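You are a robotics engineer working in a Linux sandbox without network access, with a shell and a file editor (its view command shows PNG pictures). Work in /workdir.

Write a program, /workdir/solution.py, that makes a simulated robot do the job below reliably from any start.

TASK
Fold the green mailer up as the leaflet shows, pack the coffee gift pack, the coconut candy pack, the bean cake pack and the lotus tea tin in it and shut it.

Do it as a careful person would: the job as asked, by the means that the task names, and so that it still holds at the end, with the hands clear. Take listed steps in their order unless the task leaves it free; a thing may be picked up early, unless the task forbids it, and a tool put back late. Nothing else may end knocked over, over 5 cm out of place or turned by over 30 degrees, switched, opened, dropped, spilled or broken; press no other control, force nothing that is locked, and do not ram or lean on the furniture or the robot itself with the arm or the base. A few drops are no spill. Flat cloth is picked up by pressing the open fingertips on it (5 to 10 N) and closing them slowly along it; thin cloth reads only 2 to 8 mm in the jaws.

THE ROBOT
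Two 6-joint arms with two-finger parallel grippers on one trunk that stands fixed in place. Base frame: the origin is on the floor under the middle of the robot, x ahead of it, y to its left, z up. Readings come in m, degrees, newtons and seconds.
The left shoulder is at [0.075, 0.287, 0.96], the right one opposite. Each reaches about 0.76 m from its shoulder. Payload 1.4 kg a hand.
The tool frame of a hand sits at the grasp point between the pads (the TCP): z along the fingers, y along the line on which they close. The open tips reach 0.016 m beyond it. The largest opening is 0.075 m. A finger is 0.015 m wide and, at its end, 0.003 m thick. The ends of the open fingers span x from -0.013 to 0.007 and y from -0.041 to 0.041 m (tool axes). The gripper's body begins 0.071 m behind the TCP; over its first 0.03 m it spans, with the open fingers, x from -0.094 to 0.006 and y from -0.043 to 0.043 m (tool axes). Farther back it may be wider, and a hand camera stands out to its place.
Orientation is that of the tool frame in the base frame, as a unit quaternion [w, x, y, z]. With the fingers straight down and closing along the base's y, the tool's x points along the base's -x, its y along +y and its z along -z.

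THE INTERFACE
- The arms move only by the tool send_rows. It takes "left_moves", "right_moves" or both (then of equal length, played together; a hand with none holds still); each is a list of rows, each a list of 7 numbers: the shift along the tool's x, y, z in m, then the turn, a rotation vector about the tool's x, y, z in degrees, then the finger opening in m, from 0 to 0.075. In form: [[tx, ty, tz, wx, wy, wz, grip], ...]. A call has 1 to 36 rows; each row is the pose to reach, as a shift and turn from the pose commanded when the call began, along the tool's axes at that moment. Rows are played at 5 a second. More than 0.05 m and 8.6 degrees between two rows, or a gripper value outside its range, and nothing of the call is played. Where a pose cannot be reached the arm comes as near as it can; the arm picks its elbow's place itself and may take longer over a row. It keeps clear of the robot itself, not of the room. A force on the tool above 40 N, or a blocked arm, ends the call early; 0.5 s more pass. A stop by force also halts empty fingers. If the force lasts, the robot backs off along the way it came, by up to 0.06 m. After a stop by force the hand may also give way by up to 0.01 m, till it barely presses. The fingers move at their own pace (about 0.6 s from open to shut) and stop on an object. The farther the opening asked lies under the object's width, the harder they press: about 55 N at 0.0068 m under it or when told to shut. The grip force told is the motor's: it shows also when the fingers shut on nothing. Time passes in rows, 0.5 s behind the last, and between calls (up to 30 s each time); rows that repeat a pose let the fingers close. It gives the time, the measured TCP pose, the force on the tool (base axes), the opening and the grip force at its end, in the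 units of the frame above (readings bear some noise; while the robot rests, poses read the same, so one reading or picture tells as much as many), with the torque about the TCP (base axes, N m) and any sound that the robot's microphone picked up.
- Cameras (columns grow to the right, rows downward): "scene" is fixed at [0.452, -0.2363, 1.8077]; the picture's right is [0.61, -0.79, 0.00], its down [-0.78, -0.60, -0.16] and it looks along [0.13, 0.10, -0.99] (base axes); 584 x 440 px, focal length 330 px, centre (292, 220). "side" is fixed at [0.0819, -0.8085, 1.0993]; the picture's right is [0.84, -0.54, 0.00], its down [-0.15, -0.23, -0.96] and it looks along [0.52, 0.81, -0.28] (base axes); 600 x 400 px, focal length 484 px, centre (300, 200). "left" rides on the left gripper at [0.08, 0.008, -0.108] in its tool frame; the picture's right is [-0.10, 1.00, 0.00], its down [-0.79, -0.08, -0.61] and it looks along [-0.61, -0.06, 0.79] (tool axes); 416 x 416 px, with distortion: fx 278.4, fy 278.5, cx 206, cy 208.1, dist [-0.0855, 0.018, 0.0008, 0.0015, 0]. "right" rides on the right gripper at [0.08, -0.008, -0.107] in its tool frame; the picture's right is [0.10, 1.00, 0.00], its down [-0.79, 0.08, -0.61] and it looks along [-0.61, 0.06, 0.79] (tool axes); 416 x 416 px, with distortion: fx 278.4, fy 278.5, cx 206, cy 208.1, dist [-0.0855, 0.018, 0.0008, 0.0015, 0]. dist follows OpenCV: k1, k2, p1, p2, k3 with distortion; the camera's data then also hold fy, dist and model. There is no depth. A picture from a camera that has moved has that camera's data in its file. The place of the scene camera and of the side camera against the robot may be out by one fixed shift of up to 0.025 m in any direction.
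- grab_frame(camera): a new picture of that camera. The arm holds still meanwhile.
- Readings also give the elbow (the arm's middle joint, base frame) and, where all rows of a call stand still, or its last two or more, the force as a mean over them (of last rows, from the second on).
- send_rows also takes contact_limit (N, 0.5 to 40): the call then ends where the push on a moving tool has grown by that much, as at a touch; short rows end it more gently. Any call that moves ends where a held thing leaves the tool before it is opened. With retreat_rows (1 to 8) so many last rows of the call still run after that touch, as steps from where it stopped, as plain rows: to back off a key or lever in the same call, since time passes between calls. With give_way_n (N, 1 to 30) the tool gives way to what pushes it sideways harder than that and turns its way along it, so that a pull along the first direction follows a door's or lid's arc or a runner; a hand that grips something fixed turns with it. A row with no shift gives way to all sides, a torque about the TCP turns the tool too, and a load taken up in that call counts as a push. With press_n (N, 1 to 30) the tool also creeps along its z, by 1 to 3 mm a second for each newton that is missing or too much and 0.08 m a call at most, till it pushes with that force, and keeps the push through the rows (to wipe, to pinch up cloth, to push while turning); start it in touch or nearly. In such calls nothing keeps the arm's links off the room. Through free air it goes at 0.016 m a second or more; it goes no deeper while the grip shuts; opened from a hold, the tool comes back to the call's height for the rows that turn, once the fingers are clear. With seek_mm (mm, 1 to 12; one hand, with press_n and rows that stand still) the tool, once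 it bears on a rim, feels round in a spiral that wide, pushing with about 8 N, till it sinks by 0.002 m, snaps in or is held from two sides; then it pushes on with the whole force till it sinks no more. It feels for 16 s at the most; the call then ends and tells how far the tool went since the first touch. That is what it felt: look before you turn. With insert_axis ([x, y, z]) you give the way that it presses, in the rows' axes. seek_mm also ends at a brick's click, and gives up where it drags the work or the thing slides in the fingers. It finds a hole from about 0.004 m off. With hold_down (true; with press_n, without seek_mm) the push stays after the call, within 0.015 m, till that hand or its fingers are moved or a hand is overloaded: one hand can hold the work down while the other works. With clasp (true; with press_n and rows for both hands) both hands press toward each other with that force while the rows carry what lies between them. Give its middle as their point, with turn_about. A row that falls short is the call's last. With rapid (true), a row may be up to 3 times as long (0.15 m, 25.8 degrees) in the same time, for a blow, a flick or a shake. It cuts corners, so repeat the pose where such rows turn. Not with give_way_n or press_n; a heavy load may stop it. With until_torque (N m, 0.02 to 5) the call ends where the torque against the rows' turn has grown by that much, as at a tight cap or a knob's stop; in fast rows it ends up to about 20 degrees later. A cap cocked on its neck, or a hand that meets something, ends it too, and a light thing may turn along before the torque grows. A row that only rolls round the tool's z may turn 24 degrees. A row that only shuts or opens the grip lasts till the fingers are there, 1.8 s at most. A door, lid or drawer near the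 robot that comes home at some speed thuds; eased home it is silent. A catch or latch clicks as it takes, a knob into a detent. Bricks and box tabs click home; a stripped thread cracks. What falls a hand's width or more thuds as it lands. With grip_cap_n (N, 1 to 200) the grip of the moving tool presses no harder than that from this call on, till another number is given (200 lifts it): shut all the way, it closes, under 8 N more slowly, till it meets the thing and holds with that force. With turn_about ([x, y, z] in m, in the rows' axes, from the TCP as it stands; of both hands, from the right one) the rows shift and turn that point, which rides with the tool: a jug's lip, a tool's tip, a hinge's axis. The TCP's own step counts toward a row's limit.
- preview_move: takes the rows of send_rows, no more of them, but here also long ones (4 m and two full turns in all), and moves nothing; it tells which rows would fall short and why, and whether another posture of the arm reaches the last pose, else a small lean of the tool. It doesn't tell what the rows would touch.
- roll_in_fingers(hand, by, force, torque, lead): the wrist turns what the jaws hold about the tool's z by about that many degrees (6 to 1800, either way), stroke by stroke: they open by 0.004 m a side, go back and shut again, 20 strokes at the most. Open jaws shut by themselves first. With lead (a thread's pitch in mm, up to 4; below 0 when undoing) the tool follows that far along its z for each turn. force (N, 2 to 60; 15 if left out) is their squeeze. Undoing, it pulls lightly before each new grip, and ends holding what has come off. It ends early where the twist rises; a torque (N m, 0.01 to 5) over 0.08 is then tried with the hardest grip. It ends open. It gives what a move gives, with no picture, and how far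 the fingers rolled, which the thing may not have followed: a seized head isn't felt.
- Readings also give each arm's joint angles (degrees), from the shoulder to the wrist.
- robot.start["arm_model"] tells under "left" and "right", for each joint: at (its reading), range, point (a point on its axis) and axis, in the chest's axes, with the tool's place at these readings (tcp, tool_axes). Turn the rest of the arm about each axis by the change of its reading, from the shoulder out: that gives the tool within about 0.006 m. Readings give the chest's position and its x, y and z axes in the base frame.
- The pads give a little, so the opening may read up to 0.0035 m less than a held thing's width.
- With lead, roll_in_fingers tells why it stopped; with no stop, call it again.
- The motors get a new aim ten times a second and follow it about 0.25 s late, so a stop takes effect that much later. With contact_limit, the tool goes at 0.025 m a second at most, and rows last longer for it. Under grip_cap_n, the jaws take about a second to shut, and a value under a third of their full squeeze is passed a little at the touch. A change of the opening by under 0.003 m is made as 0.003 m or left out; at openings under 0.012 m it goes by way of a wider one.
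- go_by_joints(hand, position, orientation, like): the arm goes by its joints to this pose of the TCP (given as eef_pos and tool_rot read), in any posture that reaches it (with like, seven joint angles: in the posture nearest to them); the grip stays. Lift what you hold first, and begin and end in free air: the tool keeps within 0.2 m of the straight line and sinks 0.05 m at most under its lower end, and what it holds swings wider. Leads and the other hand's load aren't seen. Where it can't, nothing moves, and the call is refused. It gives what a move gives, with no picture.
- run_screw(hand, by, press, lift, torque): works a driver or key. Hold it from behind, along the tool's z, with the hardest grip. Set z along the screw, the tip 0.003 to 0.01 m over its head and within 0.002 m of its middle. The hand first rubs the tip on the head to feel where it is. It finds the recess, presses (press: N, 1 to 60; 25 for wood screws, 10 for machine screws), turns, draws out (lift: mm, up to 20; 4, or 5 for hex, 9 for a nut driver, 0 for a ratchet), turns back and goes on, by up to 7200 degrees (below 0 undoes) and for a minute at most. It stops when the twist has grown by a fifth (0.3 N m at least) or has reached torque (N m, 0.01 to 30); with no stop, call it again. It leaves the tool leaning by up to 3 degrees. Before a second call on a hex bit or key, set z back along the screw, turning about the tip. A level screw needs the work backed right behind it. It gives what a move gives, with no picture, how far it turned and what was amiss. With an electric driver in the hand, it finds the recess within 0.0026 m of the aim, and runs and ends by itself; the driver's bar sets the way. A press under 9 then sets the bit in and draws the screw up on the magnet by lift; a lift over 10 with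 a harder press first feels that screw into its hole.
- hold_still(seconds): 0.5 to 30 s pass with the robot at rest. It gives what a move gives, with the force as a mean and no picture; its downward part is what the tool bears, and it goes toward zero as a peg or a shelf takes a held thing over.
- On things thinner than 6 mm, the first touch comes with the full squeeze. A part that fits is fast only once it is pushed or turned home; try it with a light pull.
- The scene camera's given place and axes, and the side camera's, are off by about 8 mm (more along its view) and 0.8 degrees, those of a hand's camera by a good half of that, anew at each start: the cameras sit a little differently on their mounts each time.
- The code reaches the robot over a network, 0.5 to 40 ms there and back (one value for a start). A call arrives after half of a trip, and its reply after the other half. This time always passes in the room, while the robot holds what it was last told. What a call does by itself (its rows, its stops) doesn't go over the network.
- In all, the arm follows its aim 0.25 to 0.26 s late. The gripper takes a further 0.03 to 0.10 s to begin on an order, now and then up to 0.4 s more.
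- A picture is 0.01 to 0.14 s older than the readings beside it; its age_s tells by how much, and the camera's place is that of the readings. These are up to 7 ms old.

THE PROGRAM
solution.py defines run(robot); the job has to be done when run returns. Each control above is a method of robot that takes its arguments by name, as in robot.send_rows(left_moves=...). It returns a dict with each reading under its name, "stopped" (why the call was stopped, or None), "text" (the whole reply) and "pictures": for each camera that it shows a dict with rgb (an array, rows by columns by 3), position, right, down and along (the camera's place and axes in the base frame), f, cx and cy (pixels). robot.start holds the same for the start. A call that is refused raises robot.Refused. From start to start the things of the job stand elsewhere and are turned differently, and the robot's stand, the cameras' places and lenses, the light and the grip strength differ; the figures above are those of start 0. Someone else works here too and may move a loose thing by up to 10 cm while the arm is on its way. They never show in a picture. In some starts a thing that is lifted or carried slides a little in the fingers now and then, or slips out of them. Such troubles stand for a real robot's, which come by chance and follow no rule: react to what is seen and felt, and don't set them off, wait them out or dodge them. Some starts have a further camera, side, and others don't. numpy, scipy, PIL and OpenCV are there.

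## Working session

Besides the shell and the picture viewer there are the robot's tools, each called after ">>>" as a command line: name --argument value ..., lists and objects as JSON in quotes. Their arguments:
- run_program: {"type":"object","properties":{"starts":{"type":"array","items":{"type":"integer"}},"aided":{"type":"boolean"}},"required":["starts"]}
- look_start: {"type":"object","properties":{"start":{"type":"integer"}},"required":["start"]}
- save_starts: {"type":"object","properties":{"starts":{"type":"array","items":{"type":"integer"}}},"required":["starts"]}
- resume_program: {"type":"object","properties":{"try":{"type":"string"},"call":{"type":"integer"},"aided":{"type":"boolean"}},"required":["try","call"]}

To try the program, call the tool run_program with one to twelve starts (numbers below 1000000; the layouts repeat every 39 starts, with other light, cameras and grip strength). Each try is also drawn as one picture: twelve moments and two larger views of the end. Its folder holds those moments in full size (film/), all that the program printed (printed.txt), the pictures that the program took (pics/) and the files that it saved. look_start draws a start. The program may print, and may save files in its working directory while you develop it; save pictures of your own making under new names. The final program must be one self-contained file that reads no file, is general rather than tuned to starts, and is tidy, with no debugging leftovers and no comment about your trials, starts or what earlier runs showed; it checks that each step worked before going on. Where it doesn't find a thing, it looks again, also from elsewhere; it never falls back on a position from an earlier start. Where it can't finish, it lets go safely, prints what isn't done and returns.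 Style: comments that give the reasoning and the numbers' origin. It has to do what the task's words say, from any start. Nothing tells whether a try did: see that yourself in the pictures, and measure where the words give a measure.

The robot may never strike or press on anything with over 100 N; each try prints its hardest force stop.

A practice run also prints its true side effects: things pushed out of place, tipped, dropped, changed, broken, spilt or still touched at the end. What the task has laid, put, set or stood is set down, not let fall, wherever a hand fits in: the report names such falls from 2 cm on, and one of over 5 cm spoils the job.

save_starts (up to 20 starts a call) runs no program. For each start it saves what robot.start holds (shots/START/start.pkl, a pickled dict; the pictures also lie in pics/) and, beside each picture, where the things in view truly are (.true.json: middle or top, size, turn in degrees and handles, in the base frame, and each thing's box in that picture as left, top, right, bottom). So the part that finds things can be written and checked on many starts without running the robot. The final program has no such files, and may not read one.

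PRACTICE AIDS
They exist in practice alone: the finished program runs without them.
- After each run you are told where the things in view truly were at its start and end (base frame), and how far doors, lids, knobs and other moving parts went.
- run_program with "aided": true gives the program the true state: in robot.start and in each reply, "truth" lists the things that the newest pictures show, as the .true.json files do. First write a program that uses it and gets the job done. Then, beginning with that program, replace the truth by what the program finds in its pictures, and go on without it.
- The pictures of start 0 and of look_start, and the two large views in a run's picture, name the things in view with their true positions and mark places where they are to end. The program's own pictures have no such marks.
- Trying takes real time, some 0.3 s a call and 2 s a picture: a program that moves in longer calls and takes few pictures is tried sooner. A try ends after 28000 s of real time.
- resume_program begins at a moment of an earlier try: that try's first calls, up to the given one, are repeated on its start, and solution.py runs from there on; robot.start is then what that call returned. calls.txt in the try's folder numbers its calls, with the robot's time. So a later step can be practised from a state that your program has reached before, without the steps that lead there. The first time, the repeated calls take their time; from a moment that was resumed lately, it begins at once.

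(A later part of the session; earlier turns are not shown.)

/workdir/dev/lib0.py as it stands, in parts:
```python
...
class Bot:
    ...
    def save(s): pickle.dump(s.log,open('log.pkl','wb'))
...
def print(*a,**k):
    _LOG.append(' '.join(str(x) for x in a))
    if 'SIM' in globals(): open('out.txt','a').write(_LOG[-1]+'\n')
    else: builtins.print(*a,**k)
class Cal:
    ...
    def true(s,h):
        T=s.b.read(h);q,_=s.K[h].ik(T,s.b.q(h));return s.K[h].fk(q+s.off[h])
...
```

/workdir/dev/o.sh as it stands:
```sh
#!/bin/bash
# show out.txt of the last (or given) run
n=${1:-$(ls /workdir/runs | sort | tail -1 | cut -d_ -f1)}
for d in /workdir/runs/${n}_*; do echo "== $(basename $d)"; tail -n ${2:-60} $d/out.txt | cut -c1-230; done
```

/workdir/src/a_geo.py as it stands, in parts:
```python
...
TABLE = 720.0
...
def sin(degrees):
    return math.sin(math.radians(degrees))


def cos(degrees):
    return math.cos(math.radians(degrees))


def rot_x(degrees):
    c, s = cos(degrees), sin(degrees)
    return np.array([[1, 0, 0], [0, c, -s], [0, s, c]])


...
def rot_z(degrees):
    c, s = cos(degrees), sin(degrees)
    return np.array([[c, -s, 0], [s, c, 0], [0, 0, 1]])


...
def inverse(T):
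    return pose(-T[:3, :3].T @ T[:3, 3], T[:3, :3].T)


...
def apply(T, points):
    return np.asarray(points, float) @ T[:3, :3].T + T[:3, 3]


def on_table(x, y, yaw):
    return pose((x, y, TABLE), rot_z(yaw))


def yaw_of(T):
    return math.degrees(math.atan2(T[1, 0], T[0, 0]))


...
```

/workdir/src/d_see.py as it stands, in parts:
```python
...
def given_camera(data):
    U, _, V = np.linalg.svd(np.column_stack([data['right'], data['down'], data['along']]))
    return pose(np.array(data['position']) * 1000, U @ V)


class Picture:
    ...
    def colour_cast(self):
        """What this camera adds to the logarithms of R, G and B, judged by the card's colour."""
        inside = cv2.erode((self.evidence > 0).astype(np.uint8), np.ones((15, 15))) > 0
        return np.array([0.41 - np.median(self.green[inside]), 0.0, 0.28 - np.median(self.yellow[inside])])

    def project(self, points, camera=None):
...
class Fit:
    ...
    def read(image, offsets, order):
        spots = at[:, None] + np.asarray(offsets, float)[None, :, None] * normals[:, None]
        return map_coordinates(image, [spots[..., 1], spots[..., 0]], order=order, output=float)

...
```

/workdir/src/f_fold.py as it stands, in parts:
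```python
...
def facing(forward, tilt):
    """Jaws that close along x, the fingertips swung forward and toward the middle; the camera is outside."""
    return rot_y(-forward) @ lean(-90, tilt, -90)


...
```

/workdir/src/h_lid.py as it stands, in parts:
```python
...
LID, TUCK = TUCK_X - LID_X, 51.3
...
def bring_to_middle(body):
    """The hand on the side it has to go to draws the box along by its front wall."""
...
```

```bash
cd /workdir && dev/o.sh "" 60 | sed -E 's/ (rt|lt|ri|li|ro|lo|lw|rw|back|front)=(8[0-9]|9[0-9])//g; s/\| est.*//' | cut -c1-220
```

```text
== 075_start17
296  467s rolled | r[ -9 -70 165] | tf=35 lid=28 box(403 -11 0 y0 t0) 
299  474s landed | l[-25   7 175] r[-10 -70 163] | tf=33 lid=29 box(403 -11 0 y0 t0) 
303  479s handed | l[-59   8 131] r[ -11 -128  166] | tf=51 lid=48 box(400 -10 0 y0 t0) 
306  485s stop | l[-59   9 130] r[69 27  5] | tf=51 lid=48 box(400 -10 0 y0 t0) 
checkpoint stop call 306
308  487s bend 50 65 e[1.  1.6] f[ 1.8 -2.5] | l[-64  11 113] r[68 27  5] | tf=58 lid=55 box(400 -9 0 y0 t0) 
310  488s bend 53 78 e[1.5 1.5] f[ 4.1 -2.9] | l[-62  11 100] r[68 26  5] | tf=74 lid=57 box(400 -9 0 y0 t0) 
312  490s bend 54 90 e[3.  4.2] f[ 4.7 -2.6] | l[-59  14  89] r[68 26  5] | tf=84 lid=61 box(400 -8 0 y-2 t0) 
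314  491s bend 54 90 e[-1.7  2. ] f[ 5.2 -1.8] | l[-54  14  91] r[68 26  5] | tf=92 lid=58 box(400 -8 0 y-2 t0) 
316  492s bend 54 98 e[-2.7  0.3] f[ 5.  -1.5] | l[-49  14  90] r[68 26  5] | tf=103 lid=58 box(400 -8 0 y-2 t0) 
318  494s bend 54 98 e[-9.3 -3.2] f[ 4.5 -1.5] | l[-42  14  94] r[68 26  5] | tf=110 lid=55 box(400 -8 0 y-2 t0) 
320  495s bend 54 98 e[-2.7  1. ] f[ 2.9 -2. ] | l[-49  14  90] r[68 26  5] | tf=100 lid=58 box(400 -8 0 y-2 t0) 
322  497s bend 56 103 e[0.3 2.2] f[ 2.6 -1.8] | l[-50  13  83] r[68 26  5] | tf=102 lid=61 box(400 -8 0 y-2 t0) 
324  498s bend 59 104 e[-0.7 -2.3] f[ 2.9 -1.2] | l[-49  13  82] r[68 26  5] | tf=103 lid=62 box(400 -8 0 y-2 t0) 
326  499s bend 62 105 e[-3.  -2.8] f[ 2.9 -1.3] | l[-47  12  77] r[68 26  5] | tf=108 lid=65 box(401 -8 0 y-2 t0) 
328  500s bend 62 105 e[-2.7 -1.9] f[ 2.4 -1.8] | l[-48  12  76] r[68 26  5] | tf=107 lid=65 box(401 -8 0 y-2 t0) 
330  502s bend 62 105 e[-1.7 -0.4] f[ 1.9 -2.1] | l[-49  12  74] r[68 26  5] | tf=106 lid=67 box(401 -8 0 y-2 t0) 
   !! 331 stopped stopped in row 4 (left hand): the held thing left the tool; the commanded pose is now the measured one
333  504s bend 66 105 e[-1.3  0.4] f[ 1.8 -1.8] | l[-50  12  66] r[71 29 10] | tf=102 lid=74 box(402 -8 0 y-2 t0) 
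335  506s bend 70 103 e[-3.2 -5.2] f[ 1.7 -1.4] | l[-50  11  64] r[72 28  9] | tf=101 lid=75 box(403 -9 0 y-2 t0) 
337  507s bend 70 103 e[-3.  -5.4] f[ 1.2 -2.3] | l[-50  10  64] r[72 28  9] | tf=101 lid=75 box(403 -9 0 y-2 t0) 
339  508s bend 70 103 e[-2.6 -5.4] f[ 0.6 -3.2] | l[-50   9  64] r[73 29  9] | tf=101 lid=75 box(403 -9 0 y-2 t0) 
341  510s in | l[-25  15  79] r[72 28  9] | tf=99 lid=78 box(395 -8 0 y-1 t0) 
checkpoint in call 341
343  511s lid 80 3 | l[-27  15  71] r[72 28  9] | tf=95 lid=84 box(394 -7 0 y-1 t0) 
345  513s lid 86 4 | l[-31  17  62] r[72 28  9] | tf=88 lid=91 box(392 -6 0 y-1 t0) 
347  514s lid 90 5 | l[-29  14  62] r[72 28  9] | tf=88 lid=92 box(394 -8 0 y-1 t0) 
349  515s lid 90 10 | l[-29  13  61] r[72 28  9] | tf=88 lid=92 box(394 -8 0 y-1 t0) 
351  518s eased | l[-26  11  75] r[72 29  9] | tf=88 lid=92 box(395 -8 0 y-1 t0) 
353  520s off | l[-47  12 144] r[72 29  9] | lid=92 tf=88 box(395 -8 0 y-1 t0) 
checkpoint off call 353
358  529s parked | | 
360  549s later | | 
end: calls 360 pics 30 clock 549.3 real 127
```

```bash
cd /workdir && cat dev/mont.py; ls runs/075_start17/pics | tail -5; cp $(ls runs/075_start17/pics/*side.png | tail -1) v/m.png
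```

```text
import sys,glob,os
from PIL import Image, ImageDraw
# usage: mont.py run cols scale names...
run=sys.argv[1]; cols=int(sys.argv[2]); sc=float(sys.argv[3]); pats=sys.argv[4:]
d=sorted(glob.glob(f'runs/{run}_*'))[-1] if run!='last' else sorted(glob.glob('runs/*'),key=lambda s:int(os.path.basename(s).split('_')[0]))[-1]
fs=[]
for p in pats: fs+=sorted(glob.glob(f'{d}/pics/{p}.png')) or sorted(glob.glob(f'{d}/{p}.png')) or sorted(glob.glob(f'{d}/{p}.jpg'))
ims=[Image.open(f).convert('RGB') for f in fs]
ims=[im.resize((int(im.width*sc),int(im.height*sc)),Image.LANCZOS) for im in ims]
w=max(i.width for i in ims);h=max(i.height for i in ims)
W=Image.new('RGB',(w*min(cols,len(ims)),h*((len(ims)+cols-1)//cols)))
for k,(im,f) in enumerate(zip(ims,fs)):
    ImageDraw.Draw(im).text((3,3),os.path.basename(f),fill=(255,255,0));W.paste(im,((k%cols)*w,(k//cols)*h))
W.save('v/m.png');print(d,len(ims),W.size)
410_scene.png
411_side.json
411_side.png
413_scene.json
413_scene.png
```

View /workdir/runs/075_start17/film.png

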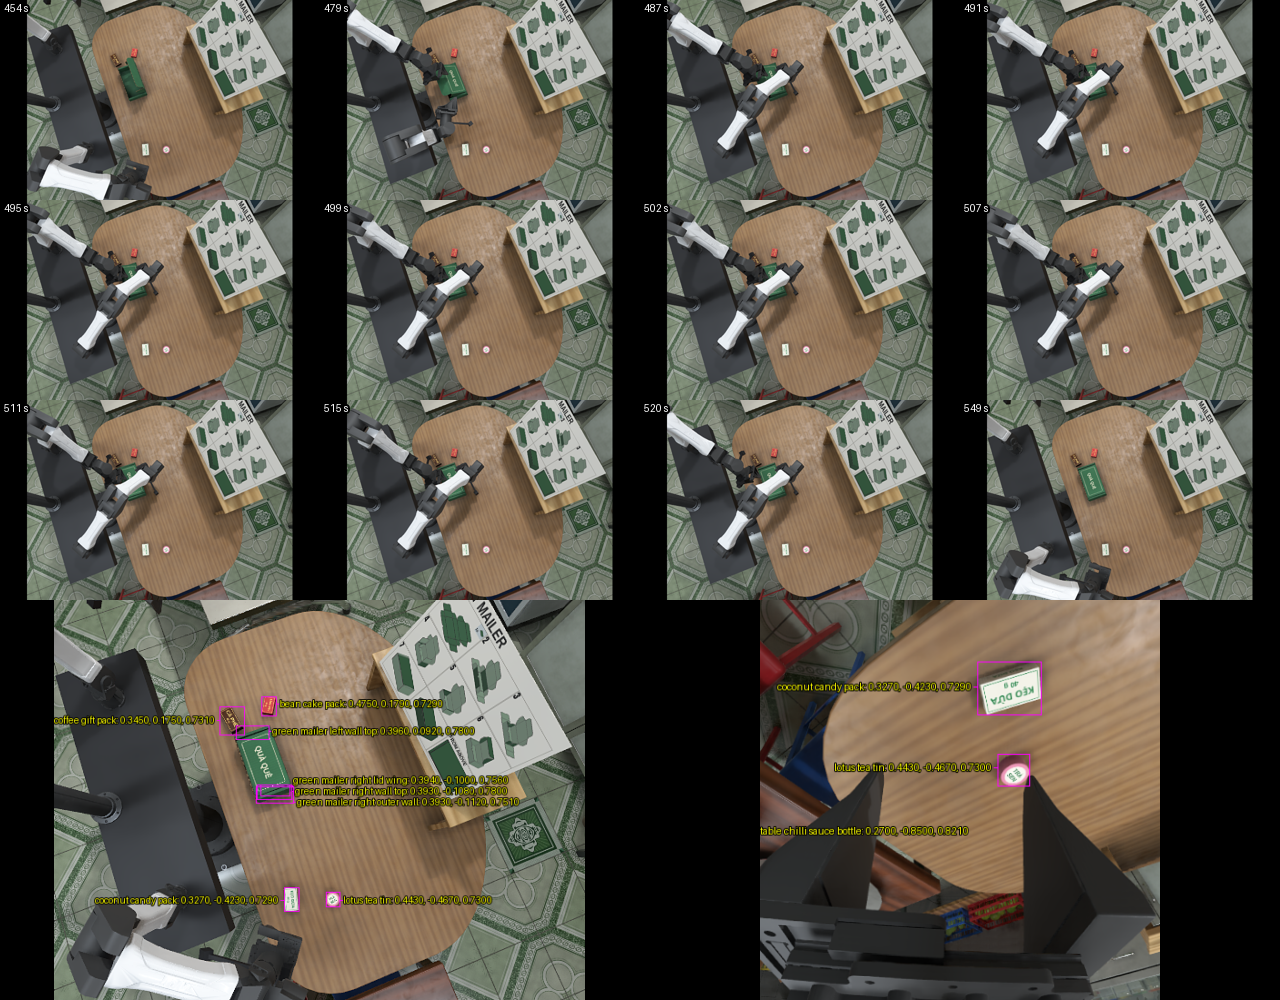

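```bash
cd /workdir
cat src/d_see.py src/e_cal.py
```

```text
# ---------------------------------------------------------------- seeing the mailer

def given_camera(data):
    U, _, V = np.linalg.svd(np.column_stack([data['right'], data['down'], data['along']]))
    return pose(np.array(data['position']) * 1000, U @ V)


class Picture:
    def __init__(self, data, camera, cast=(0.0, 0.0, 0.0), slack=(0.0, 0.0)):
        self.camera, self.slack = camera, slack
        self.rgb = data['rgb']
        self.focal = np.array([data['f'], data.get('fy', data['f'])])
        self.centre = np.array([data['cx'], data['cy']])
        self.dist = np.array(data.get('dist', np.zeros(5)), float)
        # Ratios of colours do not change in shadow, and a colour cast only shifts their logarithms.
        # Measured log(G/R): card 0.41, table -0.22; log(G/B): 0.28 for both; the grey arms have 0.
        self.logs = np.log(cv2.GaussianBlur(self.rgb.astype(np.float32), (0, 0), 0.6) + 8) - np.float32(cast)
        self.green = self.logs[..., 1] - self.logs[..., 0]
        self.yellow = self.logs[..., 1] - self.logs[..., 2]
        card = (self.green > 0.22) & (self.yellow > 0.08) & (self.logs[..., 1] > 3.5)
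        table = (self.green < -0.06) & (self.yellow > 0.12) & (self.logs[..., 1] > 3.7)
        self.evidence = card.astype(np.float32) - table

    def colour_cast(self):
        """What this camera adds to the logarithms of R, G and B, judged by the card's colour."""
        inside = cv2.erode((self.evidence > 0).astype(np.uint8), np.ones((15, 15))) > 0
        return np.array([0.41 - np.median(self.green[inside]), 0.0, 0.28 - np.median(self.yellow[inside])])

    def project(self, points, camera=None):
        local = apply(inverse(self.camera if camera is None else camera), points)
        x, y = (local[..., i] / np.maximum(local[..., 2], 5.0) for i in (0, 1))
        k1, k2, p1, p2, k3 = self.dist
        r = np.minimum(x * x + y * y, 2.0)
        gain = 1 + r * (k1 + r * (k2 + r * k3))
        x, y = np.clip(x, -9, 9), np.clip(y, -9, 9)
        bent = np.stack([x * gain + 2 * p1 * x * y + p2 * (r + 2 * x * x),
                         y * gain + p1 * (r + 2 * y * y) + 2 * p2 * x * y], -1)
        return self.centre + self.focal * bent

    def silhouette(self, mailer, camera=None):
        mask = np.zeros(self.green.shape, np.uint8)
        for name, frame in mailer.frames().items():
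            outline = self.project(apply(frame, OUTLINES[name]), camera)
            cv2.fillPoly(mask, [np.round(outline * 8).astype(np.int32)], 1, shift=3)
        return mask


def outline_points(corners, spacing):
    """Points along a closed outline, and the direction of the outline at each."""
    points, ways = [], []
    for a, b in zip(corners, corners[1:] + corners[:1]):
        a, b = np.array([*a, 0.0]), np.array([*b, 0.0])
        count = max(1, round(np.linalg.norm(b - a) / spacing))
        points += [a + (b - a) * i / count for i in range(count)]
        ways += [(b - a) / count] * count
    return np.array(points), np.array(ways)


OUTLINES = {name: outline_points(panel[3], 15)[0] + (0, 0, CARD / 2) for name, panel in PANELS.items()}
EDGES = {name: outline_points(panel[3], 4) for name, panel in PANELS.items()}


def search(picture, mailer, reach, turns):
    """The place within `reach` and among these turns where the mailer's shape covers most card
    and least table. Picture and shape are both laid flat on the table, 3 mm a cell."""
    cell, margin = 3.0, round(reach / 3.0)
    steps = cell * np.arange(-105 - margin, 106 + margin)
    grid = np.stack([*np.meshgrid(steps, steps, indexing='ij'), np.zeros((len(steps),) * 2)], -1)
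    grid += mailer.place[:3, 3]
    pixels = picture.project(grid).astype(np.float32)
    pixels[apply(inverse(picture.camera), grid)[..., 2] < 20] = -9
    seen = cv2.remap(picture.evidence, pixels[..., 0], pixels[..., 1], cv2.INTER_LINEAR)
    flat = max(map(abs, mailer.folds.values())) < 10
    inner = np.ascontiguousarray(pixels[margin:-margin, margin:-margin])
    best = (-np.inf, None)
    for angle in turns:
        turned = Mailer(mailer.place @ pose(R=rot_z(angle)), mailer.folds)
        if flat:    # drawn from above, so that parts outside the picture are there too
            shape = np.zeros(inner.shape[:2], np.float32)
            for name, frame in turned.frames().items():
                corners = (apply(frame, OUTLINES[name]) - mailer.place[:3, 3])[:, 1::-1] / cell + 105
                cv2.fillPoly(shape, [np.round(corners * 8).astype(np.int32)], 1.0, shift=3)
        else:
            shape = cv2.remap(picture.silhouette(turned).astype(np.float32), inner[..., 0], inner[..., 1],
                              cv2.INTER_LINEAR)
        scores = cv2.matchTemplate(seen, shape, cv2.TM_CCORR)
        at = np.array(np.unravel_index(scores.argmax(), scores.shape))
        if scores.max() > best[0]:
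            best = (scores.max(), pose([*(cell * (at - margin)), 0]) @ turned.place)
    return Mailer(best[1], mailer.folds)


class Fit:
    """Fits the mailer's outline to the borders between card and table in some pictures.

    The spreads say what may change and by about how much: the mailer's place (mm, degrees), creases
    by name (degrees), and each picture's camera (its `slack`). `pixels`: how far off it may start."""

    def __init__(self, pictures, mailer, place=(0, 0), folds=None, pixels=8):
        self.pictures, self.start, self.names = pictures, mailer, list(folds or {})
        self.spread = np.array([place[0], place[0], place[1]] + [folds[name] for name in self.names]
                               + [v for p in pictures for v in [p.slack[0]] * 3 + [math.radians(p.slack[1])] * 3], float)
        x = np.zeros(len(self.spread))      # in units of the spreads
        for reach in (pixels, pixels, 0.6 * pixels + 1, 0.3 * pixels + 2, 3, 3):
            cameras, mailer = self.state(x)
            samples, normals, misses, denied = zip(*[borders(p, c, mailer, reach) for p, c in zip(pictures, cameras)])
            normals, misses, at = np.vstack(normals), np.concatenate(misses), self.locate(x, samples)
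            slopes = np.column_stack([((self.locate(x + 1e-3 * e, samples) - at) * normals).sum(1) / 1e-3
                                      for e in np.eye(len(x))])
            step = np.zeros(len(x))
            for _ in range(8):
                # Neighbouring samples share their errors, so each counts as if 1.5 pixels uncertain.
                weights = 1 / (1 + ((misses - slopes @ step) / max(0.6, reach / 4)) ** 2) / 1.5 ** 2
                known = slopes.T @ (slopes * weights[:, None]) + np.eye(len(x))
                step = np.linalg.solve(known, slopes.T @ (weights * misses) - x)
            x += step
        self.cameras, self.mailer = self.state(x)
        self.covariance = np.linalg.inv(known) * np.outer(self.spread, self.spread)
        self.doubt = dict(zip(['x', 'y', 'yaw'] + self.names, np.sqrt(np.diag(self.covariance))))
        self.matched, self.denied = int((np.abs(misses - slopes @ step) < 1.2).sum()), sum(denied)

    def state(self, x):
        x, folds = x * self.spread, dict(self.start.folds)
        for name, change in zip(self.names, x[3:]):
            folds[name] += change
        cameras = [p.camera @ nudge(v) for p, v in zip(self.pictures, x[3 + len(self.names):].reshape(-1, 6))]
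        return cameras, Mailer(self.start.place @ pose((x[0], x[1], 0), rot_z(x[2])), folds)

    def locate(self, x, samples):
        cameras, mailer = self.state(x)
        frames = np.array(list(mailer.frames().values()))
        return np.vstack([p.project(on_panels(frames, *s), c) for p, c, s in zip(self.pictures, cameras, samples)])


def on_panels(frames, panels, points):
    return np.einsum('nij,nj->ni', frames[panels, :3, :3], points) + frames[panels, :3, 3]


def borders(picture, camera, mailer, reach):
    """Outline points that stand against the table, their outward normals in the picture, and
    how many pixels farther out the card really ends."""
    frames, panels, points, ways = np.array(list(mailer.frames().values())), [], [], []
    for index, (name, frame) in enumerate(zip(PANELS, frames)):
        # The cut edges are dark: the green ends where the face turned to the camera does.
        height = CARD * (apply(inverse(frame), camera[:3, 3])[2] > CARD / 2)
        edge = EDGES[name][0] + EDGES[name][1] / 2 + (0, 0, height)
        before = apply(inverse(camera) @ frame, edge)[:, 2] > 30
        panels += [index] * before.sum()
        points.append(edge[before])
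        ways.append(EDGES[name][1][before])
    panels, points = np.array(panels, int), np.vstack(points)
    at = picture.project(on_panels(frames, panels, points), camera)
    along = unit(picture.project(on_panels(frames, panels, points + np.vstack(ways) / 10), camera) - at)
    normals = np.column_stack([along[:, 1], -along[:, 0]])

    def read(image, offsets, order):
        spots = at[:, None] + np.asarray(offsets, float)[None, :, None] * normals[:, None]
        return map_coordinates(image, [spots[..., 1], spots[..., 0]], order=order, output=float)

    covered = read(picture.silhouette(mailer, camera), (-4, -2.2, 2.2, 4), 0)
    outward = covered[:, 1] - covered[:, 2]
    normals *= outward[:, None]
    free = np.where(outward > 0, covered[:, 3], covered[:, 0]) == 0
    keep = (outward != 0) & free & ((at > 3) & (at < np.array(picture.green.shape[::-1]) - 4)).all(1)
    panels, points, at, normals = panels[keep], points[keep], at[keep], normals[keep]

    offsets = np.arange(-round(reach) - 3.5, round(reach) + 3.6, 0.5)
    green, kind = read(picture.green, offsets, 1), read(picture.evidence, offsets, 1)
    drop = green[:, 5:-9] - green[:, 9:-5]
    drop *= (np.maximum(kind[:, 1:-13], kind[:, 3:-11]) > 0.5) & (np.minimum(kind[:, 11:-3], kind[:, 14:]) < -0.5)
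    rows = np.arange(len(at))
    best = np.clip((drop * (1 - 0.3 * np.abs(offsets[7:-7]) / reach)).argmax(1), 1, drop.shape[1] - 2)
    a, b, c = (drop[rows, best + i] for i in (-1, 0, 1))
    misses = offsets[best + 7] + 0.5 * np.clip(0.5 * (a - c) / np.minimum(a - 2 * b + c, -1e-6), -1, 1)
    found = b > 0.15
    # Where the same colour lies on both sides, the picture denies that an edge is here.
    middle = len(offsets) // 2
    denied = int((~found & (kind[:, middle - 5] * kind[:, middle + 5] > 0.5)).sum())
    return (panels[found], points[found]), normals[found], misses[found], denied


# ---------------------------------------------------------------- calibration on the flat blank

def parking(side):
    """Out of the scene camera's way, and still over the work table."""
    s = SIGN[side]
    return Aim((250, s * 470, 950), lean(s * 45, 10, s * 35), OPEN)


def park(body, *sides):
    for _ in range(3):
        if body.travel(**{side: parking(side) for side in sides or SIGN}):
            return
    raise Failed('the hands cannot get clear of the work')


def agrees(fit, least):
    return fit.matched >= least and fit.denied <= 0.15 * fit.matched


def apart(a, b):
    """How far the blank's ends are from each other in two places."""
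    ends = [(250, 0, 0), (0, 220, 0), (0, -220, 0)]
    return np.linalg.norm(apply(a, ends) - apply(b, ends), axis=1).max()


def find_blank(body):
    """The flat blank as the scene camera shows it, searched for over the whole work area."""
    for _ in range(3):
        picture = body.look('scene')
        guess = search(picture, Mailer(on_table(380, -40, 0)), 240, range(-88, 89, 4))
        picture.slack = (12, 0.8)
        fit = Fit([picture], guess, place=(30, 6))
        if agrees(fit, 150):
            return picture, fit
    raise Failed('the flat mailer is not to be seen')


# Views for the left hand (mirrored for the right): lean toward, tilt, yaw, the fingertips' height,
# and the spot on the blank to look at. They turn every joint both ways.
VIEWS = [(-30, 15, -30, 190, 40, 20), (-40, 45, -40, 120, 80, 0), (-100, 45, -100, 110, 20, -30),
         (-110, 35, -10, 90, 0, -40), (-30, 15, 60, 100, 20, 20), (30, 35, 50, 110, 60, 60),
         (10, 45, -20, 80, 90, 30), (20, 25, -90, 100, 30, 0), (-60, 15, -130, 100, 0, 0),
         (-70, 10, -50, 70, -20, 50), (-60, 50, 20, 110, 60, -20), (0, 20, 0, 130, -20, 0)]


def sight_blank(body, side):
    """Pictures of the blank from many postures; for each, where the camera truly was."""
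    s, arm, blank, sightings = SIGN[side], body.arms[side], body.mailer, []
    for toward, tilt, yaw, height, x, y in VIEWS:
        R = lean(s * toward, tilt, s * yaw)
        # The upper half of the picture is free of the fingers; this is the ray through its middle.
        eye, ray = R @ (80, 0, -124), R @ (-0.33, 0, 1.0)
        for nearer in (0, 40, 80, 120, -40):
            spot = apply(blank.place, (x, s * y, 0)) + nearer * np.array([-0.6, 0.8 * s, 0])
            aim = Aim(spot + ray * (height + eye[2]) / ray[2] - eye, R, 0)
            q, _, room = arm.solve(aim)
            if room > 3 and body.clearance(side, q, 0, None, body.other(side).balls()) > 35:
                break
        else:
            continue
        if len(sightings) == 9 or not body.travel(rest=1, **{side: aim}):
            continue
        picture = body.look(side)
        if not sightings and (picture.evidence > 0).mean() > 0.1:
            body.casts[side] = body.casts[side] + picture.colour_cast()
        given = inverse(arm.tool()) @ picture.camera @ inverse(arm.mount)
        picture.camera = blank.place @ inverse(search(picture, blank, 70, range(-10, 11, 2)).place) @ picture.camera
        picture.slack = (30, 6)
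        for pixels in (14, 5):
            fit = Fit([picture], blank, pixels=pixels)
            picture.camera = fit.cameras[0]
        if agrees(fit, 70):
            sightings.append((arm.loaded_joints(), given, inverse(blank.place) @ picture.camera, fit.covariance[3:, 3:]))
    return sightings


def fit_arms(place, sightings):
    """Each arm's joint offsets, camera mount and seat, and the blank's place, that explain the
    sightings. The spreads are those met in practice."""
    spread = np.concatenate([np.radians([1.2, 0.6, 0.7, 2.5, 1, 2.5]), [3, 3, 5], np.radians([0.35] * 3),
                             [4, 2.5, 1.5], np.radians([0.2, 0.3, 0.05])])
    spread = np.concatenate([spread, spread, [40, 40, 3]])
    scatter = np.diag([0.5] * 3 + [0.002] * 3) ** 2
    weights = {side: [np.linalg.inv(np.linalg.cholesky(one[3] + scatter)) for one in sightings[side]] for side in SIGN}

    def unpack(x):
        x = x * spread
        arms = {side: (v[:6], nudge(v[6:12]), seat_pose(USUAL_SEAT + v[12:])) for side, v in zip(SIGN, (x[:18], x[18:36]))}
        return arms, place @ pose((x[36], x[37], 0), rot_z(x[38]))

    def misfits(x):
        arms, blank = unpack(x)
        out = []
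        for side, (offsets, mount, seat) in arms.items():
            for (q, given, seen, _), weight in zip(sightings[side], weights[side]):
                error = inverse(blank @ seen) @ seat @ forward(side, q + offsets) @ given @ mount
                error = weight @ np.concatenate([error[:3, 3], turn_vector(error[:3, :3])])
                out.append(error / (1 + error @ error / 25) ** 0.25)
        return np.concatenate(out + [x])

    result = least_squares(misfits, np.zeros(39), method='lm', xtol=1e-4, ftol=1e-4)
    return (*unpack(result.x), 2 * result.cost / sum(map(len, sightings.values())))


def calibrate(body):
    """The readings are some degrees off. The blank's outline is known, so pictures of it tell
    where the hands truly are; the scene camera is then fitted to the same blank."""
    park(body)
    picture, before = find_blank(body)
    body.casts['scene'] = picture.colour_cast()
    for _ in range(3):
        body.mailer = Mailer(before.mailer.place)
        sightings = {}
        for side in SIGN:
            sightings[side] = sight_blank(body, side)
            park(body, side)
        picture, after = find_blank(body)
        # It is no yardstick if someone moved it meanwhile.
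        still = apart(after.mailer.place, before.mailer.place) < 4
        before = after
        if still and min(map(len, sightings.values())) >= 5:
            break
    else:
        raise Failed('the hand cameras get no good view of the mailer')
    arms, place, misfit = fit_arms(body.mailer.place, sightings)
    log('calibrated', {k: len(v) for k, v in sightings.items()}, round(misfit, 1))
    for side, arm in body.arms.items():
        arm.offsets, arm.mount, arm.seat = arms[side]
        arm.aim = arm.here()
    body.mailer = Mailer(place)
    given = picture.camera
    picture.camera = place @ inverse(after.mailer.place) @ after.cameras[0]
    body.scene_mount = inverse(given) @ Fit([picture], body.mailer, pixels=4).cameras[0]
```

```bash
cd /workdir && ls shots | tr '\n' ' '; cat dev/ld.py; python3 - <<'E'
import json,glob,os
from PIL import Image
ss=sorted(int(d) for d in os.listdir('shots'))[:16]
W=Image.new('RGB',(8*150,8*130))
for i,s in enumerate(ss):
    f=glob.glob(f'shots/{s}/pics/*scene.png')[0];T=json.load(open(f.replace('.png','.true.json')));im=Image.open(f).convert('RGB')
    T=T if isinstance(T,list) else T.get('things',T)
    if i==0: print([t for t in T if 'mailer' not in t['name']])
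    for j,n in enumerate(('coffee','bean','coconut','lotus')):
        t=[t for t in T if n in t['name']]
        if not t: continue
        b=t[0]['box'];cx,cy=(b[0]+b[2])//2,(b[1]+b[3])//2
        W.paste(im.crop((cx-22,cy-19,cx+22,cy+19)).resize((148,128),Image.BICUBIC),((i%2*4+j)*150,i//2*130))
W.save('v/m.png')
E
```

```text
0 1 10 11 12 13 14 15 16 17 18 19 2 20 21 22 23 24 25 26 27 28 29 3 30 31 32 33 34 35 36 37 38 4 5 6 7 8 9 import glob,pickle,sys,os
exec(''.join(open(f).read() for f in sorted(glob.glob('/workdir/src/*.py'))))
np.set_printoptions(precision=2,suppress=True,linewidth=170)
[{'name': 'coffee gift pack', 'centre': [0.447, 0.26, 0.731], 'size': [0.08, 0.042, 0.022], 'yaw': -84.0, 'tilt': 0, 'foot_top_z': [0.72, 0.742], 'box': [168, 177, 196, 200]}, {'name': 'coconut candy pack', 'centre': [0.455, -0.394, 0.729], 'size': [0.066, 0.038, 0.018], 'yaw': -84.0, 'tilt': 0, 'foot_top_z': [0.72, 0.738], 'box': [326, 297, 350, 318]}, {'name': 'bean cake pack', 'centre': [0.568, 0.255, 0.729], 'size': [0.056, 0.036, 0.018], 'yaw': -110.0, 'tilt': 0, 'foot_top_z': [0.72, 0.738], 'box': [197, 152, 215, 172]}, {'name': 'lotus tea tin', 'centre': [0.533, -0.375, 0.73], 'size': [0.042, 0.042, 0.021], 'yaw': 12.0, 'tilt': 0, 'foot_top_z': [0.72, 0.741], 'box': [341, 277, 355, 291]}]Traceback (most recent call last):
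  File "<stdin>", line 12, in <module>
KeyError: 'box'
```

View /workdir/v/m.png

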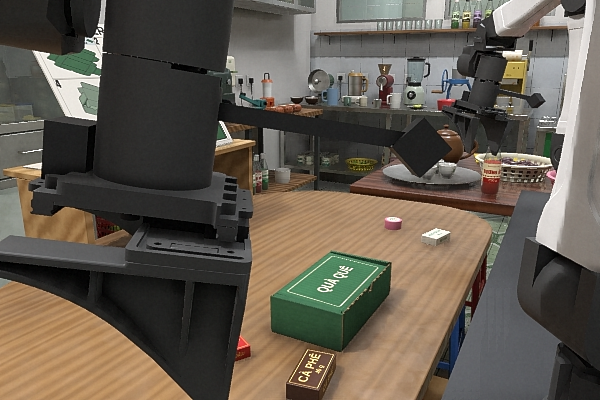

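```bash
cd /workdir && cat > /tmp/g1.py <<'E'
exec(open('/workdir/dev/ld.py').read())
from PIL import Image
L=pickle.load(open('dev/layouts.pkl','rb'))
W=Image.new('RGB',(8*150,7*130))
for i,s in enumerate(range(14)):
    st=pickle.load(open(f'shots/{s}/start.pkl','rb'));d=st['pictures']['scene'];p=Picture(d,given_camera(d));im=Image.fromarray(d['rgb'])
    for j,n in enumerate(('coffee gift pack','bean cake pack','coconut candy pack','lotus tea tin')):
        if n not in L[s]: continue
        cx,cy=p.project([*L[s][n][:2],735]).round().astype(int)
        W.paste(im.crop((cx-22,cy-19,cx+22,cy+19)).resize((148,128),Image.BICUBIC),((i%2*4+j)*150,i//2*130))
W.save('v/m.png')
A={n:np.array([L[s][n] for s in L if n in L[s]]) for n in ('coffee gift pack','bean cake pack','coconut candy pack','lotus tea tin')}
for n,a in A.items(): print(n,len(a),a.min(0),a.max(0))
print(min(np.hypot(*(np.array(L[s]['coffee gift pack'][:2])-L[s]['bean cake pack'][:2])) for s in L if 'bean cake pack' in L[s] and 'coffee gift pack' in L[s]),min(np.hypot(*(np.array(L[s]['coconut candy pack'][:2])-L[s]['lotus tea tin'][:2])) for s in L if 'lotus tea tin' in L[s] and 'coconut candy pack' in L[s]))
E
python3 /tmp/g1.py
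```

```text
coffee gift pack 39 [ 258.  173. -125.] [451. 416. -55.]
bean cake pack 39 [ 386.  170. -120.] [574. 401. -57.]
coconut candy pack 39 [ 259. -478. -132.] [ 455. -227.  -59.]
lotus tea tin 39 [ 377. -467.  -38.] [ 566. -264.   32.]
102.3132444994293 72.24956747275377
```

View /workdir/v/m.png

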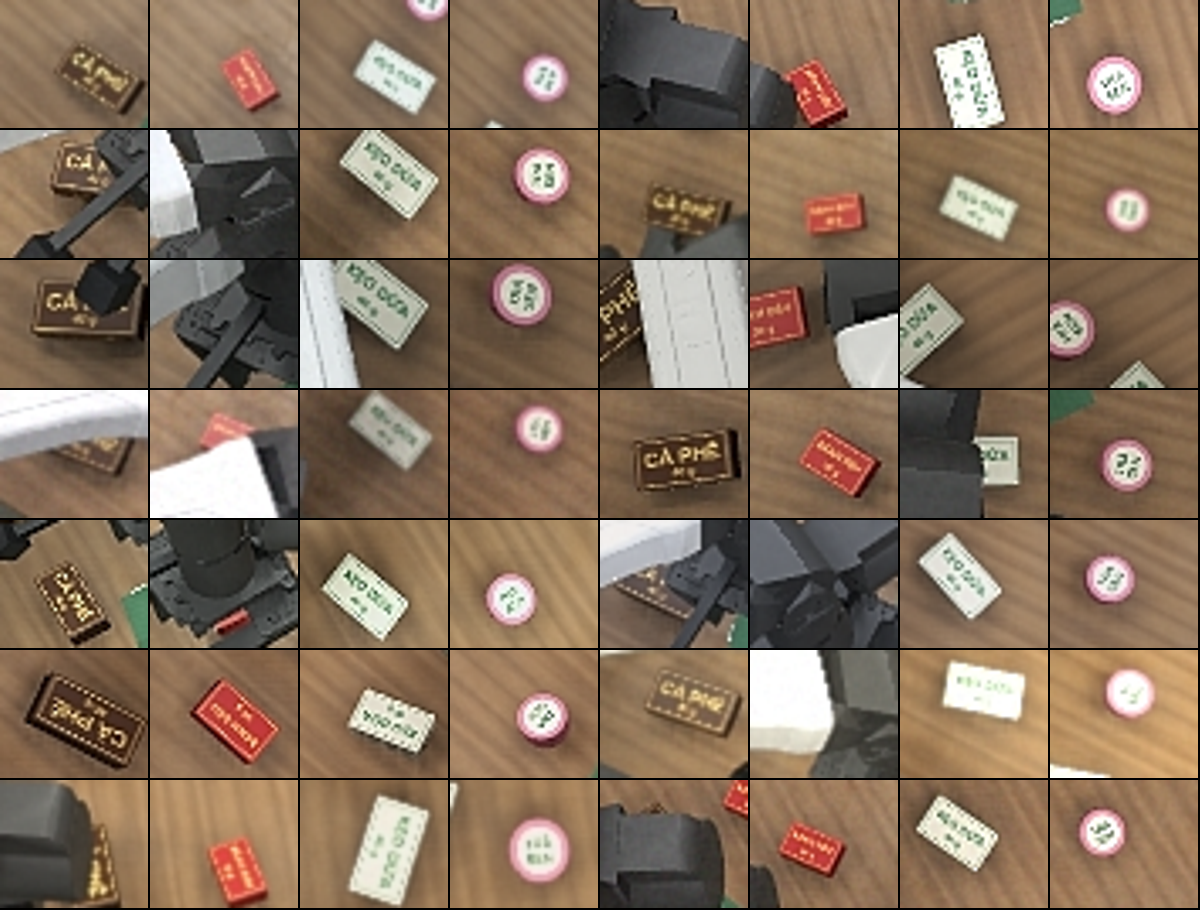

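```bash
cd /workdir
cat > /tmp/g2.py <<'E'
exec(open('/workdir/dev/ld.py').read())
import json
import matplotlib; matplotlib.use('Agg'); import matplotlib.pyplot as plt
fig,ax=plt.subplots(2,5,figsize=(15,6.4))
names=('coffee','bean','coconut','lotus')
for s in range(39):
  st=pickle.load(open(f'shots/{s}/start.pkl','rb'))
  for cam in ('scene',):
    d=st['pictures'][cam];p=Picture(d,given_camera(d));T=json.load(open(glob.glob(f'shots/{s}/pics/*{cam}.true.json')[0]))
    T=T if isinstance(T,list) else T.get('things',T)
    for t in T:
      k=[i for i,n in enumerate(names) if n in t['name']]
      if not k or 'box' not in t: continue
      b=np.array(t['box']);c=(b[:2]+b[2:])/2;sz=np.array(t['size'])*1000;C=np.array(t['centre'])*1000
      g=np.stack(np.meshgrid(np.linspace(-.4,.4,7),np.linspace(-.36,.36,5)),-1).reshape(-1,2)*sz[:2]
      P=p.project(C+np.c_[g,np.zeros(len(g))]@rot_z(t['yaw']).T);P+=c-P.mean(0)
      a=np.linspace(0,6.28,40);Q=p.project(C+np.c_[np.cos(a),np.sin(a),0*a]*(sz[0]/2+22));Q+=c-Q.mean(0)
      f=np.dstack([p.logs[...,1],p.green,p.yellow]);get=lambda P:f[np.clip(P[:,1].round().astype(int),0,f.shape[0]-1),np.clip(P[:,0].round().astype(int),0,f.shape[1]-1)]
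      ring=get(Q)
      if (ring[:,1]>-0.08).mean()>0.1: continue
      m=np.median(ring,0);v=get(P)-m;r=ring-m
      ax[0,k[0]].plot(v[:,1],v[:,2],'.',ms=2);ax[1,k[0]].plot(v[:,1],v[:,0],'.',ms=2);ax[0,4].plot(r[:,1],r[:,2],'.',ms=2);ax[1,4].plot(r[:,1],r[:,0],'.',ms=2)
      if k[0]==3: print(m,end='')
for i in range(5): ax[0,i].axis([-1,.7,-.7,.5]);ax[1,i].axis([-1,.7,-1.2,1.1]);ax[0,i].grid();ax[1,i].grid()
plt.tight_layout();plt.savefig('v/m.png',dpi=80)
E
python3 /tmp/g2.py
```

```text
Traceback (most recent call last):
  File "/tmp/g2.py", line 3, in <module>
    import matplotlib; matplotlib.use('Agg'); import matplotlib.pyplot as plt
    ^^^^^^^^^^^^^^^^^
ModuleNotFoundError: No module named 'matplotlib'
```

```bash
cd /workdir && python3 - <<'E'
s=open('/tmp/g2.py').read()
s=s.replace("import matplotlib; matplotlib.use('Agg'); import matplotlib.pyplot as plt\nfig,ax=plt.subplots(2,5,figsize=(15,6.4))","V={i:[] for i in range(5)}")
i=s.index("      ax[0,k[0]]")
s=s[:i]+"""      V[k[0]].append(v);V[4].append(r)
for i in range(5):
    A=np.array([np.percentile(v,(15,50,85),axis=0) for v in V[i]]);print((names+('ring',))[i],len(A))
    for c,n in enumerate('LAB'): print('  ',n,*['p%d: %s'%(q,np.percentile(A[:,j,c],(0,50,100)).round(2)) for j,q in enumerate((15,50,85))])
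"""
open('/tmp/g2.py','w').write(s)
E
python3 /tmp/g2.py; ls runs | tr '\n' ' ' | sed 's/_start/:/g'
```

```text
coffee 11
   L p15: [-0.84 -0.6  -0.47] p50: [-0.54 -0.29 -0.2 ] p85: [-0.1   0.08  0.15]
   A p15: [-0.15 -0.1  -0.04] p50: [-0.09 -0.04  0.03] p85: [0.01 0.04 0.17]
   B p15: [-0.17 -0.02  0.04] p50: [-0.05  0.09  0.14] p85: [0.06 0.18 0.29]
bean 16
   L p15: [-0.7  -0.46 -0.31] p50: [-0.43 -0.27 -0.14] p85: [-0.07  0.02  0.1 ]
   A p15: [-0.91 -0.68 -0.51] p50: [-0.67 -0.51 -0.39] p85: [-0.41 -0.34 -0.26]
   B p15: [-0.21 -0.14 -0.1 ] p50: [-0.12 -0.08 -0.  ] p85: [-0.07 -0.    0.07]
coconut 28
   L p15: [-0.74  0.53  0.64] p50: [0.36 0.66 0.73] p85: [0.51 0.71 0.78]
   A p15: [0.17 0.22 0.27] p50: [0.19 0.24 0.27] p85: [0.22 0.28 0.34]
   B p15: [-0.34 -0.2  -0.15] p50: [-0.31 -0.19 -0.12] p85: [-0.29 -0.16 -0.11]
lotus 33
   L p15: [-0.24  0.11  0.27] p50: [0.34 0.48 0.59] p85: [0.49 0.64 0.78]
   A p15: [-0.2  -0.08 -0.01] p50: [0.02 0.07 0.19] p85: [0.22 0.24 0.28]
   B p15: [-0.38 -0.32 -0.28] p50: [-0.36 -0.27 -0.23] p85: [-0.31 -0.2  -0.14]
ring 88
   L p15: [-0.26 -0.08 -0.03] p50: [-0.  0.  0.] p85: [0.03 0.07 0.22]
   A p15: [-0.02 -0.01 -0.  ] p50: [0. 0. 0.] p85: [0.   0.01 0.03]
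   B p15: [-0.05 -0.02 -0.01] p50: [0. 0. 0.] p85: [0.01 0.02 0.04]
003:0 004:0 005:6 006:6 007:0 008:6 009:6 010:6 011:6 012:6 013:45 013:6 014:6 015:1 015:2 015:3 015:6 016:6 017:6 018:6 019:6 020:6 021:6 022:1 022:12 022:17 022:23 022:30 022:35 022:4 022:7 023:12 023:17 023:23 024:12 025:12 025:17 025:23 026:12 027:12 028:12 029:17 030:17 031:17 032:17 033:17 034:17 035:17 036:17 037:17 038:17 039:17 040:17 041:17 042:17 043:17 044:17 045:17 046:17 047:17 048:17 049:17 050:17 051:17 052:17 053:17 054:17 055:17 056:17 057:17 058:17 059:17 060:17 061:17 062:17 063:17 064:17 065:17 066:17 067:17 068:17 069:17 070:17 071:17 072:17 073:17 074:17 075:17 
```

```bash
cd /workdir && cat > src/g_goods.py <<'E'


# ---------------------------------------------------------------- seeing the goods

COFFEE, CANDY, CAKE, TIN = 'coffee gift pack', 'coconut candy pack', 'bean cake pack', 'lotus tea tin'
# Length, width and height as they lie.
SIZES = {COFFEE: (80, 42, 22), CANDY: (66, 38, 18), CAKE: (56, 36, 18), TIN: (42, 42, 21)}
CELL = 2.0


def ramp(values, none, full):
    return np.clip((values - none) / (full - none), 0, 1)


def disc(size):
    return cv2.getStructuringElement(cv2.MORPH_ELLIPSE, (size, size))


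def likeness(name, light, green, yellow):
    """How much each spot looks like this thing, from the logarithms of its brightness and colour
    ratios against the table's. Measured: coffee -0.6, -0.05, 0; cake -0.3, -0.5, -0.1; candy
    0.65, 0.24, -0.2; the tin's rim 0.1, -0.1, -0.3. Opening and closing wipe out the lettering."""
    if name == COFFEE:
        dark = ramp(cv2.morphologyEx(light, cv2.MORPH_OPEN, disc(7)), -0.15, -0.45)
        brown = ramp(green, -0.35, -0.2) * ramp(green - yellow, 0.45, 0.3)
        return dark * cv2.blur(brown, (3, 3))
    if name == CAKE:
        return cv2.morphologyEx(ramp(green, -0.12, -0.35) * ramp(yellow, -0.4, -0.25), cv2.MORPH_CLOSE, disc(5))
    white = ramp(light, 0.1, 0.35) * ramp(green, 0.05, 0.15) * ramp(yellow, -0.03, -0.1)
    if name == CANDY:
        return cv2.morphologyEx(white, cv2.MORPH_CLOSE, disc(7))
    pink = ramp(yellow, -0.12, -0.22) * ramp(green, 0.16, 0.06) * ramp(green, -0.9, -0.6)
    return np.maximum(cv2.morphologyEx(pink, cv2.MORPH_CLOSE, disc(19)) * np.maximum(white, 0.6), pink)


def footprint(name, angle, wider=0.0):
    """The thing's shape on a grid of cells, with a soft edge."""
    x, y = np.meshgrid(*[CELL * np.arange(-30, 31)] * 2, indexing='ij')
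    length, width, _ = SIZES[name]
    if name == TIN:
        outside = np.hypot(x, y) - width / 2
    else:
        outside = np.maximum(np.abs(x * cos(angle) + y * sin(angle)) - length / 2,
                             np.abs(y * cos(angle) - x * sin(angle)) - width / 2)
    return ramp(outside - wider, CELL / 2, -CELL / 2).astype(np.float32)


def spot(picture, name, near, reach):
    """The pose of a thing's foot within `reach` (along x, y) of a point, or None. It has to fill its
    shape with its own colours and to have table or card round it."""
    x, y = (centre + CELL * np.arange(-round(r / CELL) - 30, round(r / CELL) + 31) for centre, r in zip(near, reach))
    grid = np.stack([*np.meshgrid(x, y, indexing='ij'), np.full((len(x), len(y)), TABLE + 0.65 * SIZES[name][2])], -1)
    pixels = picture.project(grid).astype(np.float32)
    pixels[apply(inverse(picture.camera), grid)[..., 2] < 20] = -9
    light, green, yellow, kind = (cv2.remap(image, pixels[..., 0], pixels[..., 1], cv2.INTER_LINEAR)
                                  for image in (picture.logs[..., 1], picture.green, picture.yellow, picture.evidence))
    table = kind < -0.5
    if table.sum() < 300:
        return None
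    shade = np.where(table, light, np.median(light[table]))
    shade = cv2.medianBlur(np.uint8(np.clip(shade * 40, 0, 255)), 61) / np.float32(40)
    own = likeness(name, light - shade, green - np.median(green[table]), yellow - np.median(yellow[table])) * (light > 0)
    ground = np.abs(kind) * (1 - own)
    best = (0.0, None, None)
    for angle in (0,) if name == TIN else range(-90, 90, 6):
        shape, ring = footprint(name, angle), footprint(name, angle, 11) - footprint(name, angle, 3)
        scores = (cv2.matchTemplate(own, shape / shape.sum(), cv2.TM_CCORR)
                  * cv2.matchTemplate(ground, ring / ring.sum(), cv2.TM_CCORR))
        if scores.max() > best[0]:
            best = (scores.max(), angle, np.unravel_index(scores.argmax(), scores.shape))
    score, angle, (row, column) = best
    picture.score = score
    if score < 0.45:
        return None
    # The sides that show blur the best match; the blob's own middle and axis are sharper.
    blob = cv2.moments(np.minimum(own[row:row + 61, column:column + 61] * 1.5, 1) * footprint(name, angle, 5))
    if name != TIN:
        angle = math.degrees(math.atan2(2 * blob['mu11'], blob['mu02'] - blob['mu20'])) / 2
    return on_table(x[row] + CELL * blob['m01'] / blob['m00'], y[column] + CELL * blob['m10'] / blob['m00'], angle)
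E
cat > dev/g3.py <<'E'
exec(open('/workdir/dev/ld.py').read())
import json,time
from PIL import Image,ImageDraw
L=pickle.load(open('/workdir/dev/layouts.pkl','rb'))
R={n:[] for n in SIZES};bad=[]
t0=time.time()
for s in range(39):
    st=pickle.load(open(f'/workdir/shots/{s}/start.pkl','rb'));d=st['pictures']['scene'];p=Picture(d,given_camera(d))
    p=Picture(d,given_camera(d),p.colour_cast())
    for n in SIZES:
        p.score=0;T=spot(p,n,(430,-30),(250,560));t=np.array(L[s][n])
        e=np.hypot(*(T[:2,3]-t[:2])) if T is not None else -1
        R[n].append((p.score,e,(yaw_of(T)-t[2]+90)%180-90 if T is not None else 0))
        if e<0 or e>45:
            cx,cy=p.project([*(t[:2] if e<0 else T[:2,3]),735]).round().astype(int);im=Image.fromarray(d['rgb']).crop((cx-25,cy-25,cx+25,cy+25)).resize((100,100));ImageDraw.Draw(im).text((1,1),'%d %s %.2f%s'%(s,n[:4],p.score,'!' if e>0 else ''),fill=(255,255,0));bad.append(im)
for n,a in R.items():
    a=np.array(a);ok=(a[:,1]>=0)&(a[:,1]<45);print(n,ok.sum(),'false',(a[:,1]>=45).sum(),'score',np.sort(a[ok,0])[[0,1,2,ok.sum()//2]],'ang',np.percentile(a[ok,2],(0,50,100)),'miss',np.sort(a[~ok,0]))
W=Image.new('RGB',(1200,100*(len(bad)//12+1)))
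for i,im in enumerate(bad): W.paste(im,(i%12*100,i//12*100))
W.save('/workdir/v/m.png');print((time.time()-t0)/39)
E
python3 dev/g3.py
```

```text
coffee gift pack 12 false 2 score [0.45 0.53 0.57 0.65] ang [-4.25  0.04  7.37] miss [0.21 0.27 0.27 0.28 0.29 0.3  0.33 0.33 0.34 0.34 0.35 0.35 0.35 0.35 0.35 0.36 0.37 0.38 0.38 0.39 0.4  0.41 0.41 0.43 0.45 0.46 0.54]
coconut candy pack 36 false 1 score [0.5  0.61 0.71 0.97] ang [-2.39  0.02 19.64] miss [0.26 0.33 0.73]
bean cake pack 21 false 0 score [0.51 0.56 0.82 0.95] ang [-3.48 -0.62 28.21] miss [0.   0.   0.02 0.02 0.04 0.05 0.07 0.08 0.09 0.1  0.1  0.11 0.11 0.12 0.13 0.16 0.35 0.39]
lotus tea tin 37 false 0 score [0.62 0.74 0.74 0.92] ang [-32.   0.  38.] miss [0.07 0.38]
0.390351503323286
```

View /workdir/v/m.png

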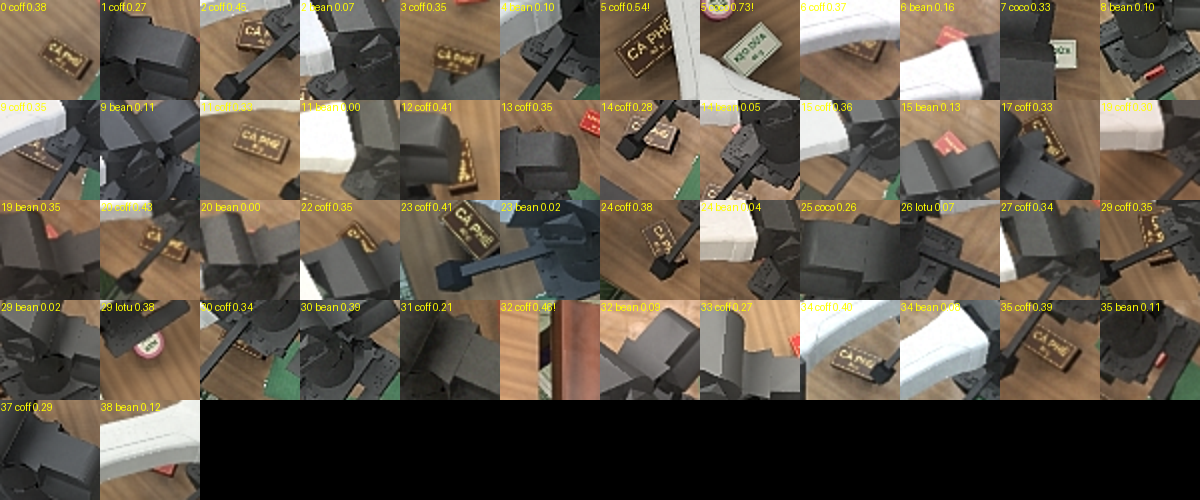

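```bash
cd /workdir && python3 - <<'E'
s=open('src/g_goods.py').read()
a=s.index("        dark = ramp(");b=s.index("    if name == CAKE")
s=s[:a]+'''        base = cv2.morphologyEx(light, cv2.MORPH_OPEN, disc(9))
        brown = ramp(green, -0.35, -0.2) * ramp(green - yellow, 0.45, 0.3)
        # Shadows are dark and brown too, but they bear no yellow letters.
        letters = cv2.dilate(cv2.blur(ramp(light - base, 0.05, 0.25) * ramp(yellow, 0.02, 0.1), (7, 7)), disc(25))
        return ramp(base, -0.1, -0.3) * cv2.blur(brown, (3, 3)) * ramp(letters, 0.05, 0.4)
'''+s[b:]
open('src/g_goods.py','w').write(s)
E
python3 dev/g3.py | head -1
```

```text
Traceback (most recent call last):
  File "/workdir/dev/g3.py", line 11, in <module>
    p.score=0;T=spot(p,n,(430,-30),(250,560));t=np.array(L[s][n])
                ~~~~^^^^^^^^^^^^^^^^^^^^^^^^^
  File "<string>", line 1305, in spot
TypeError: cannot unpack non-iterable NoneType object
```

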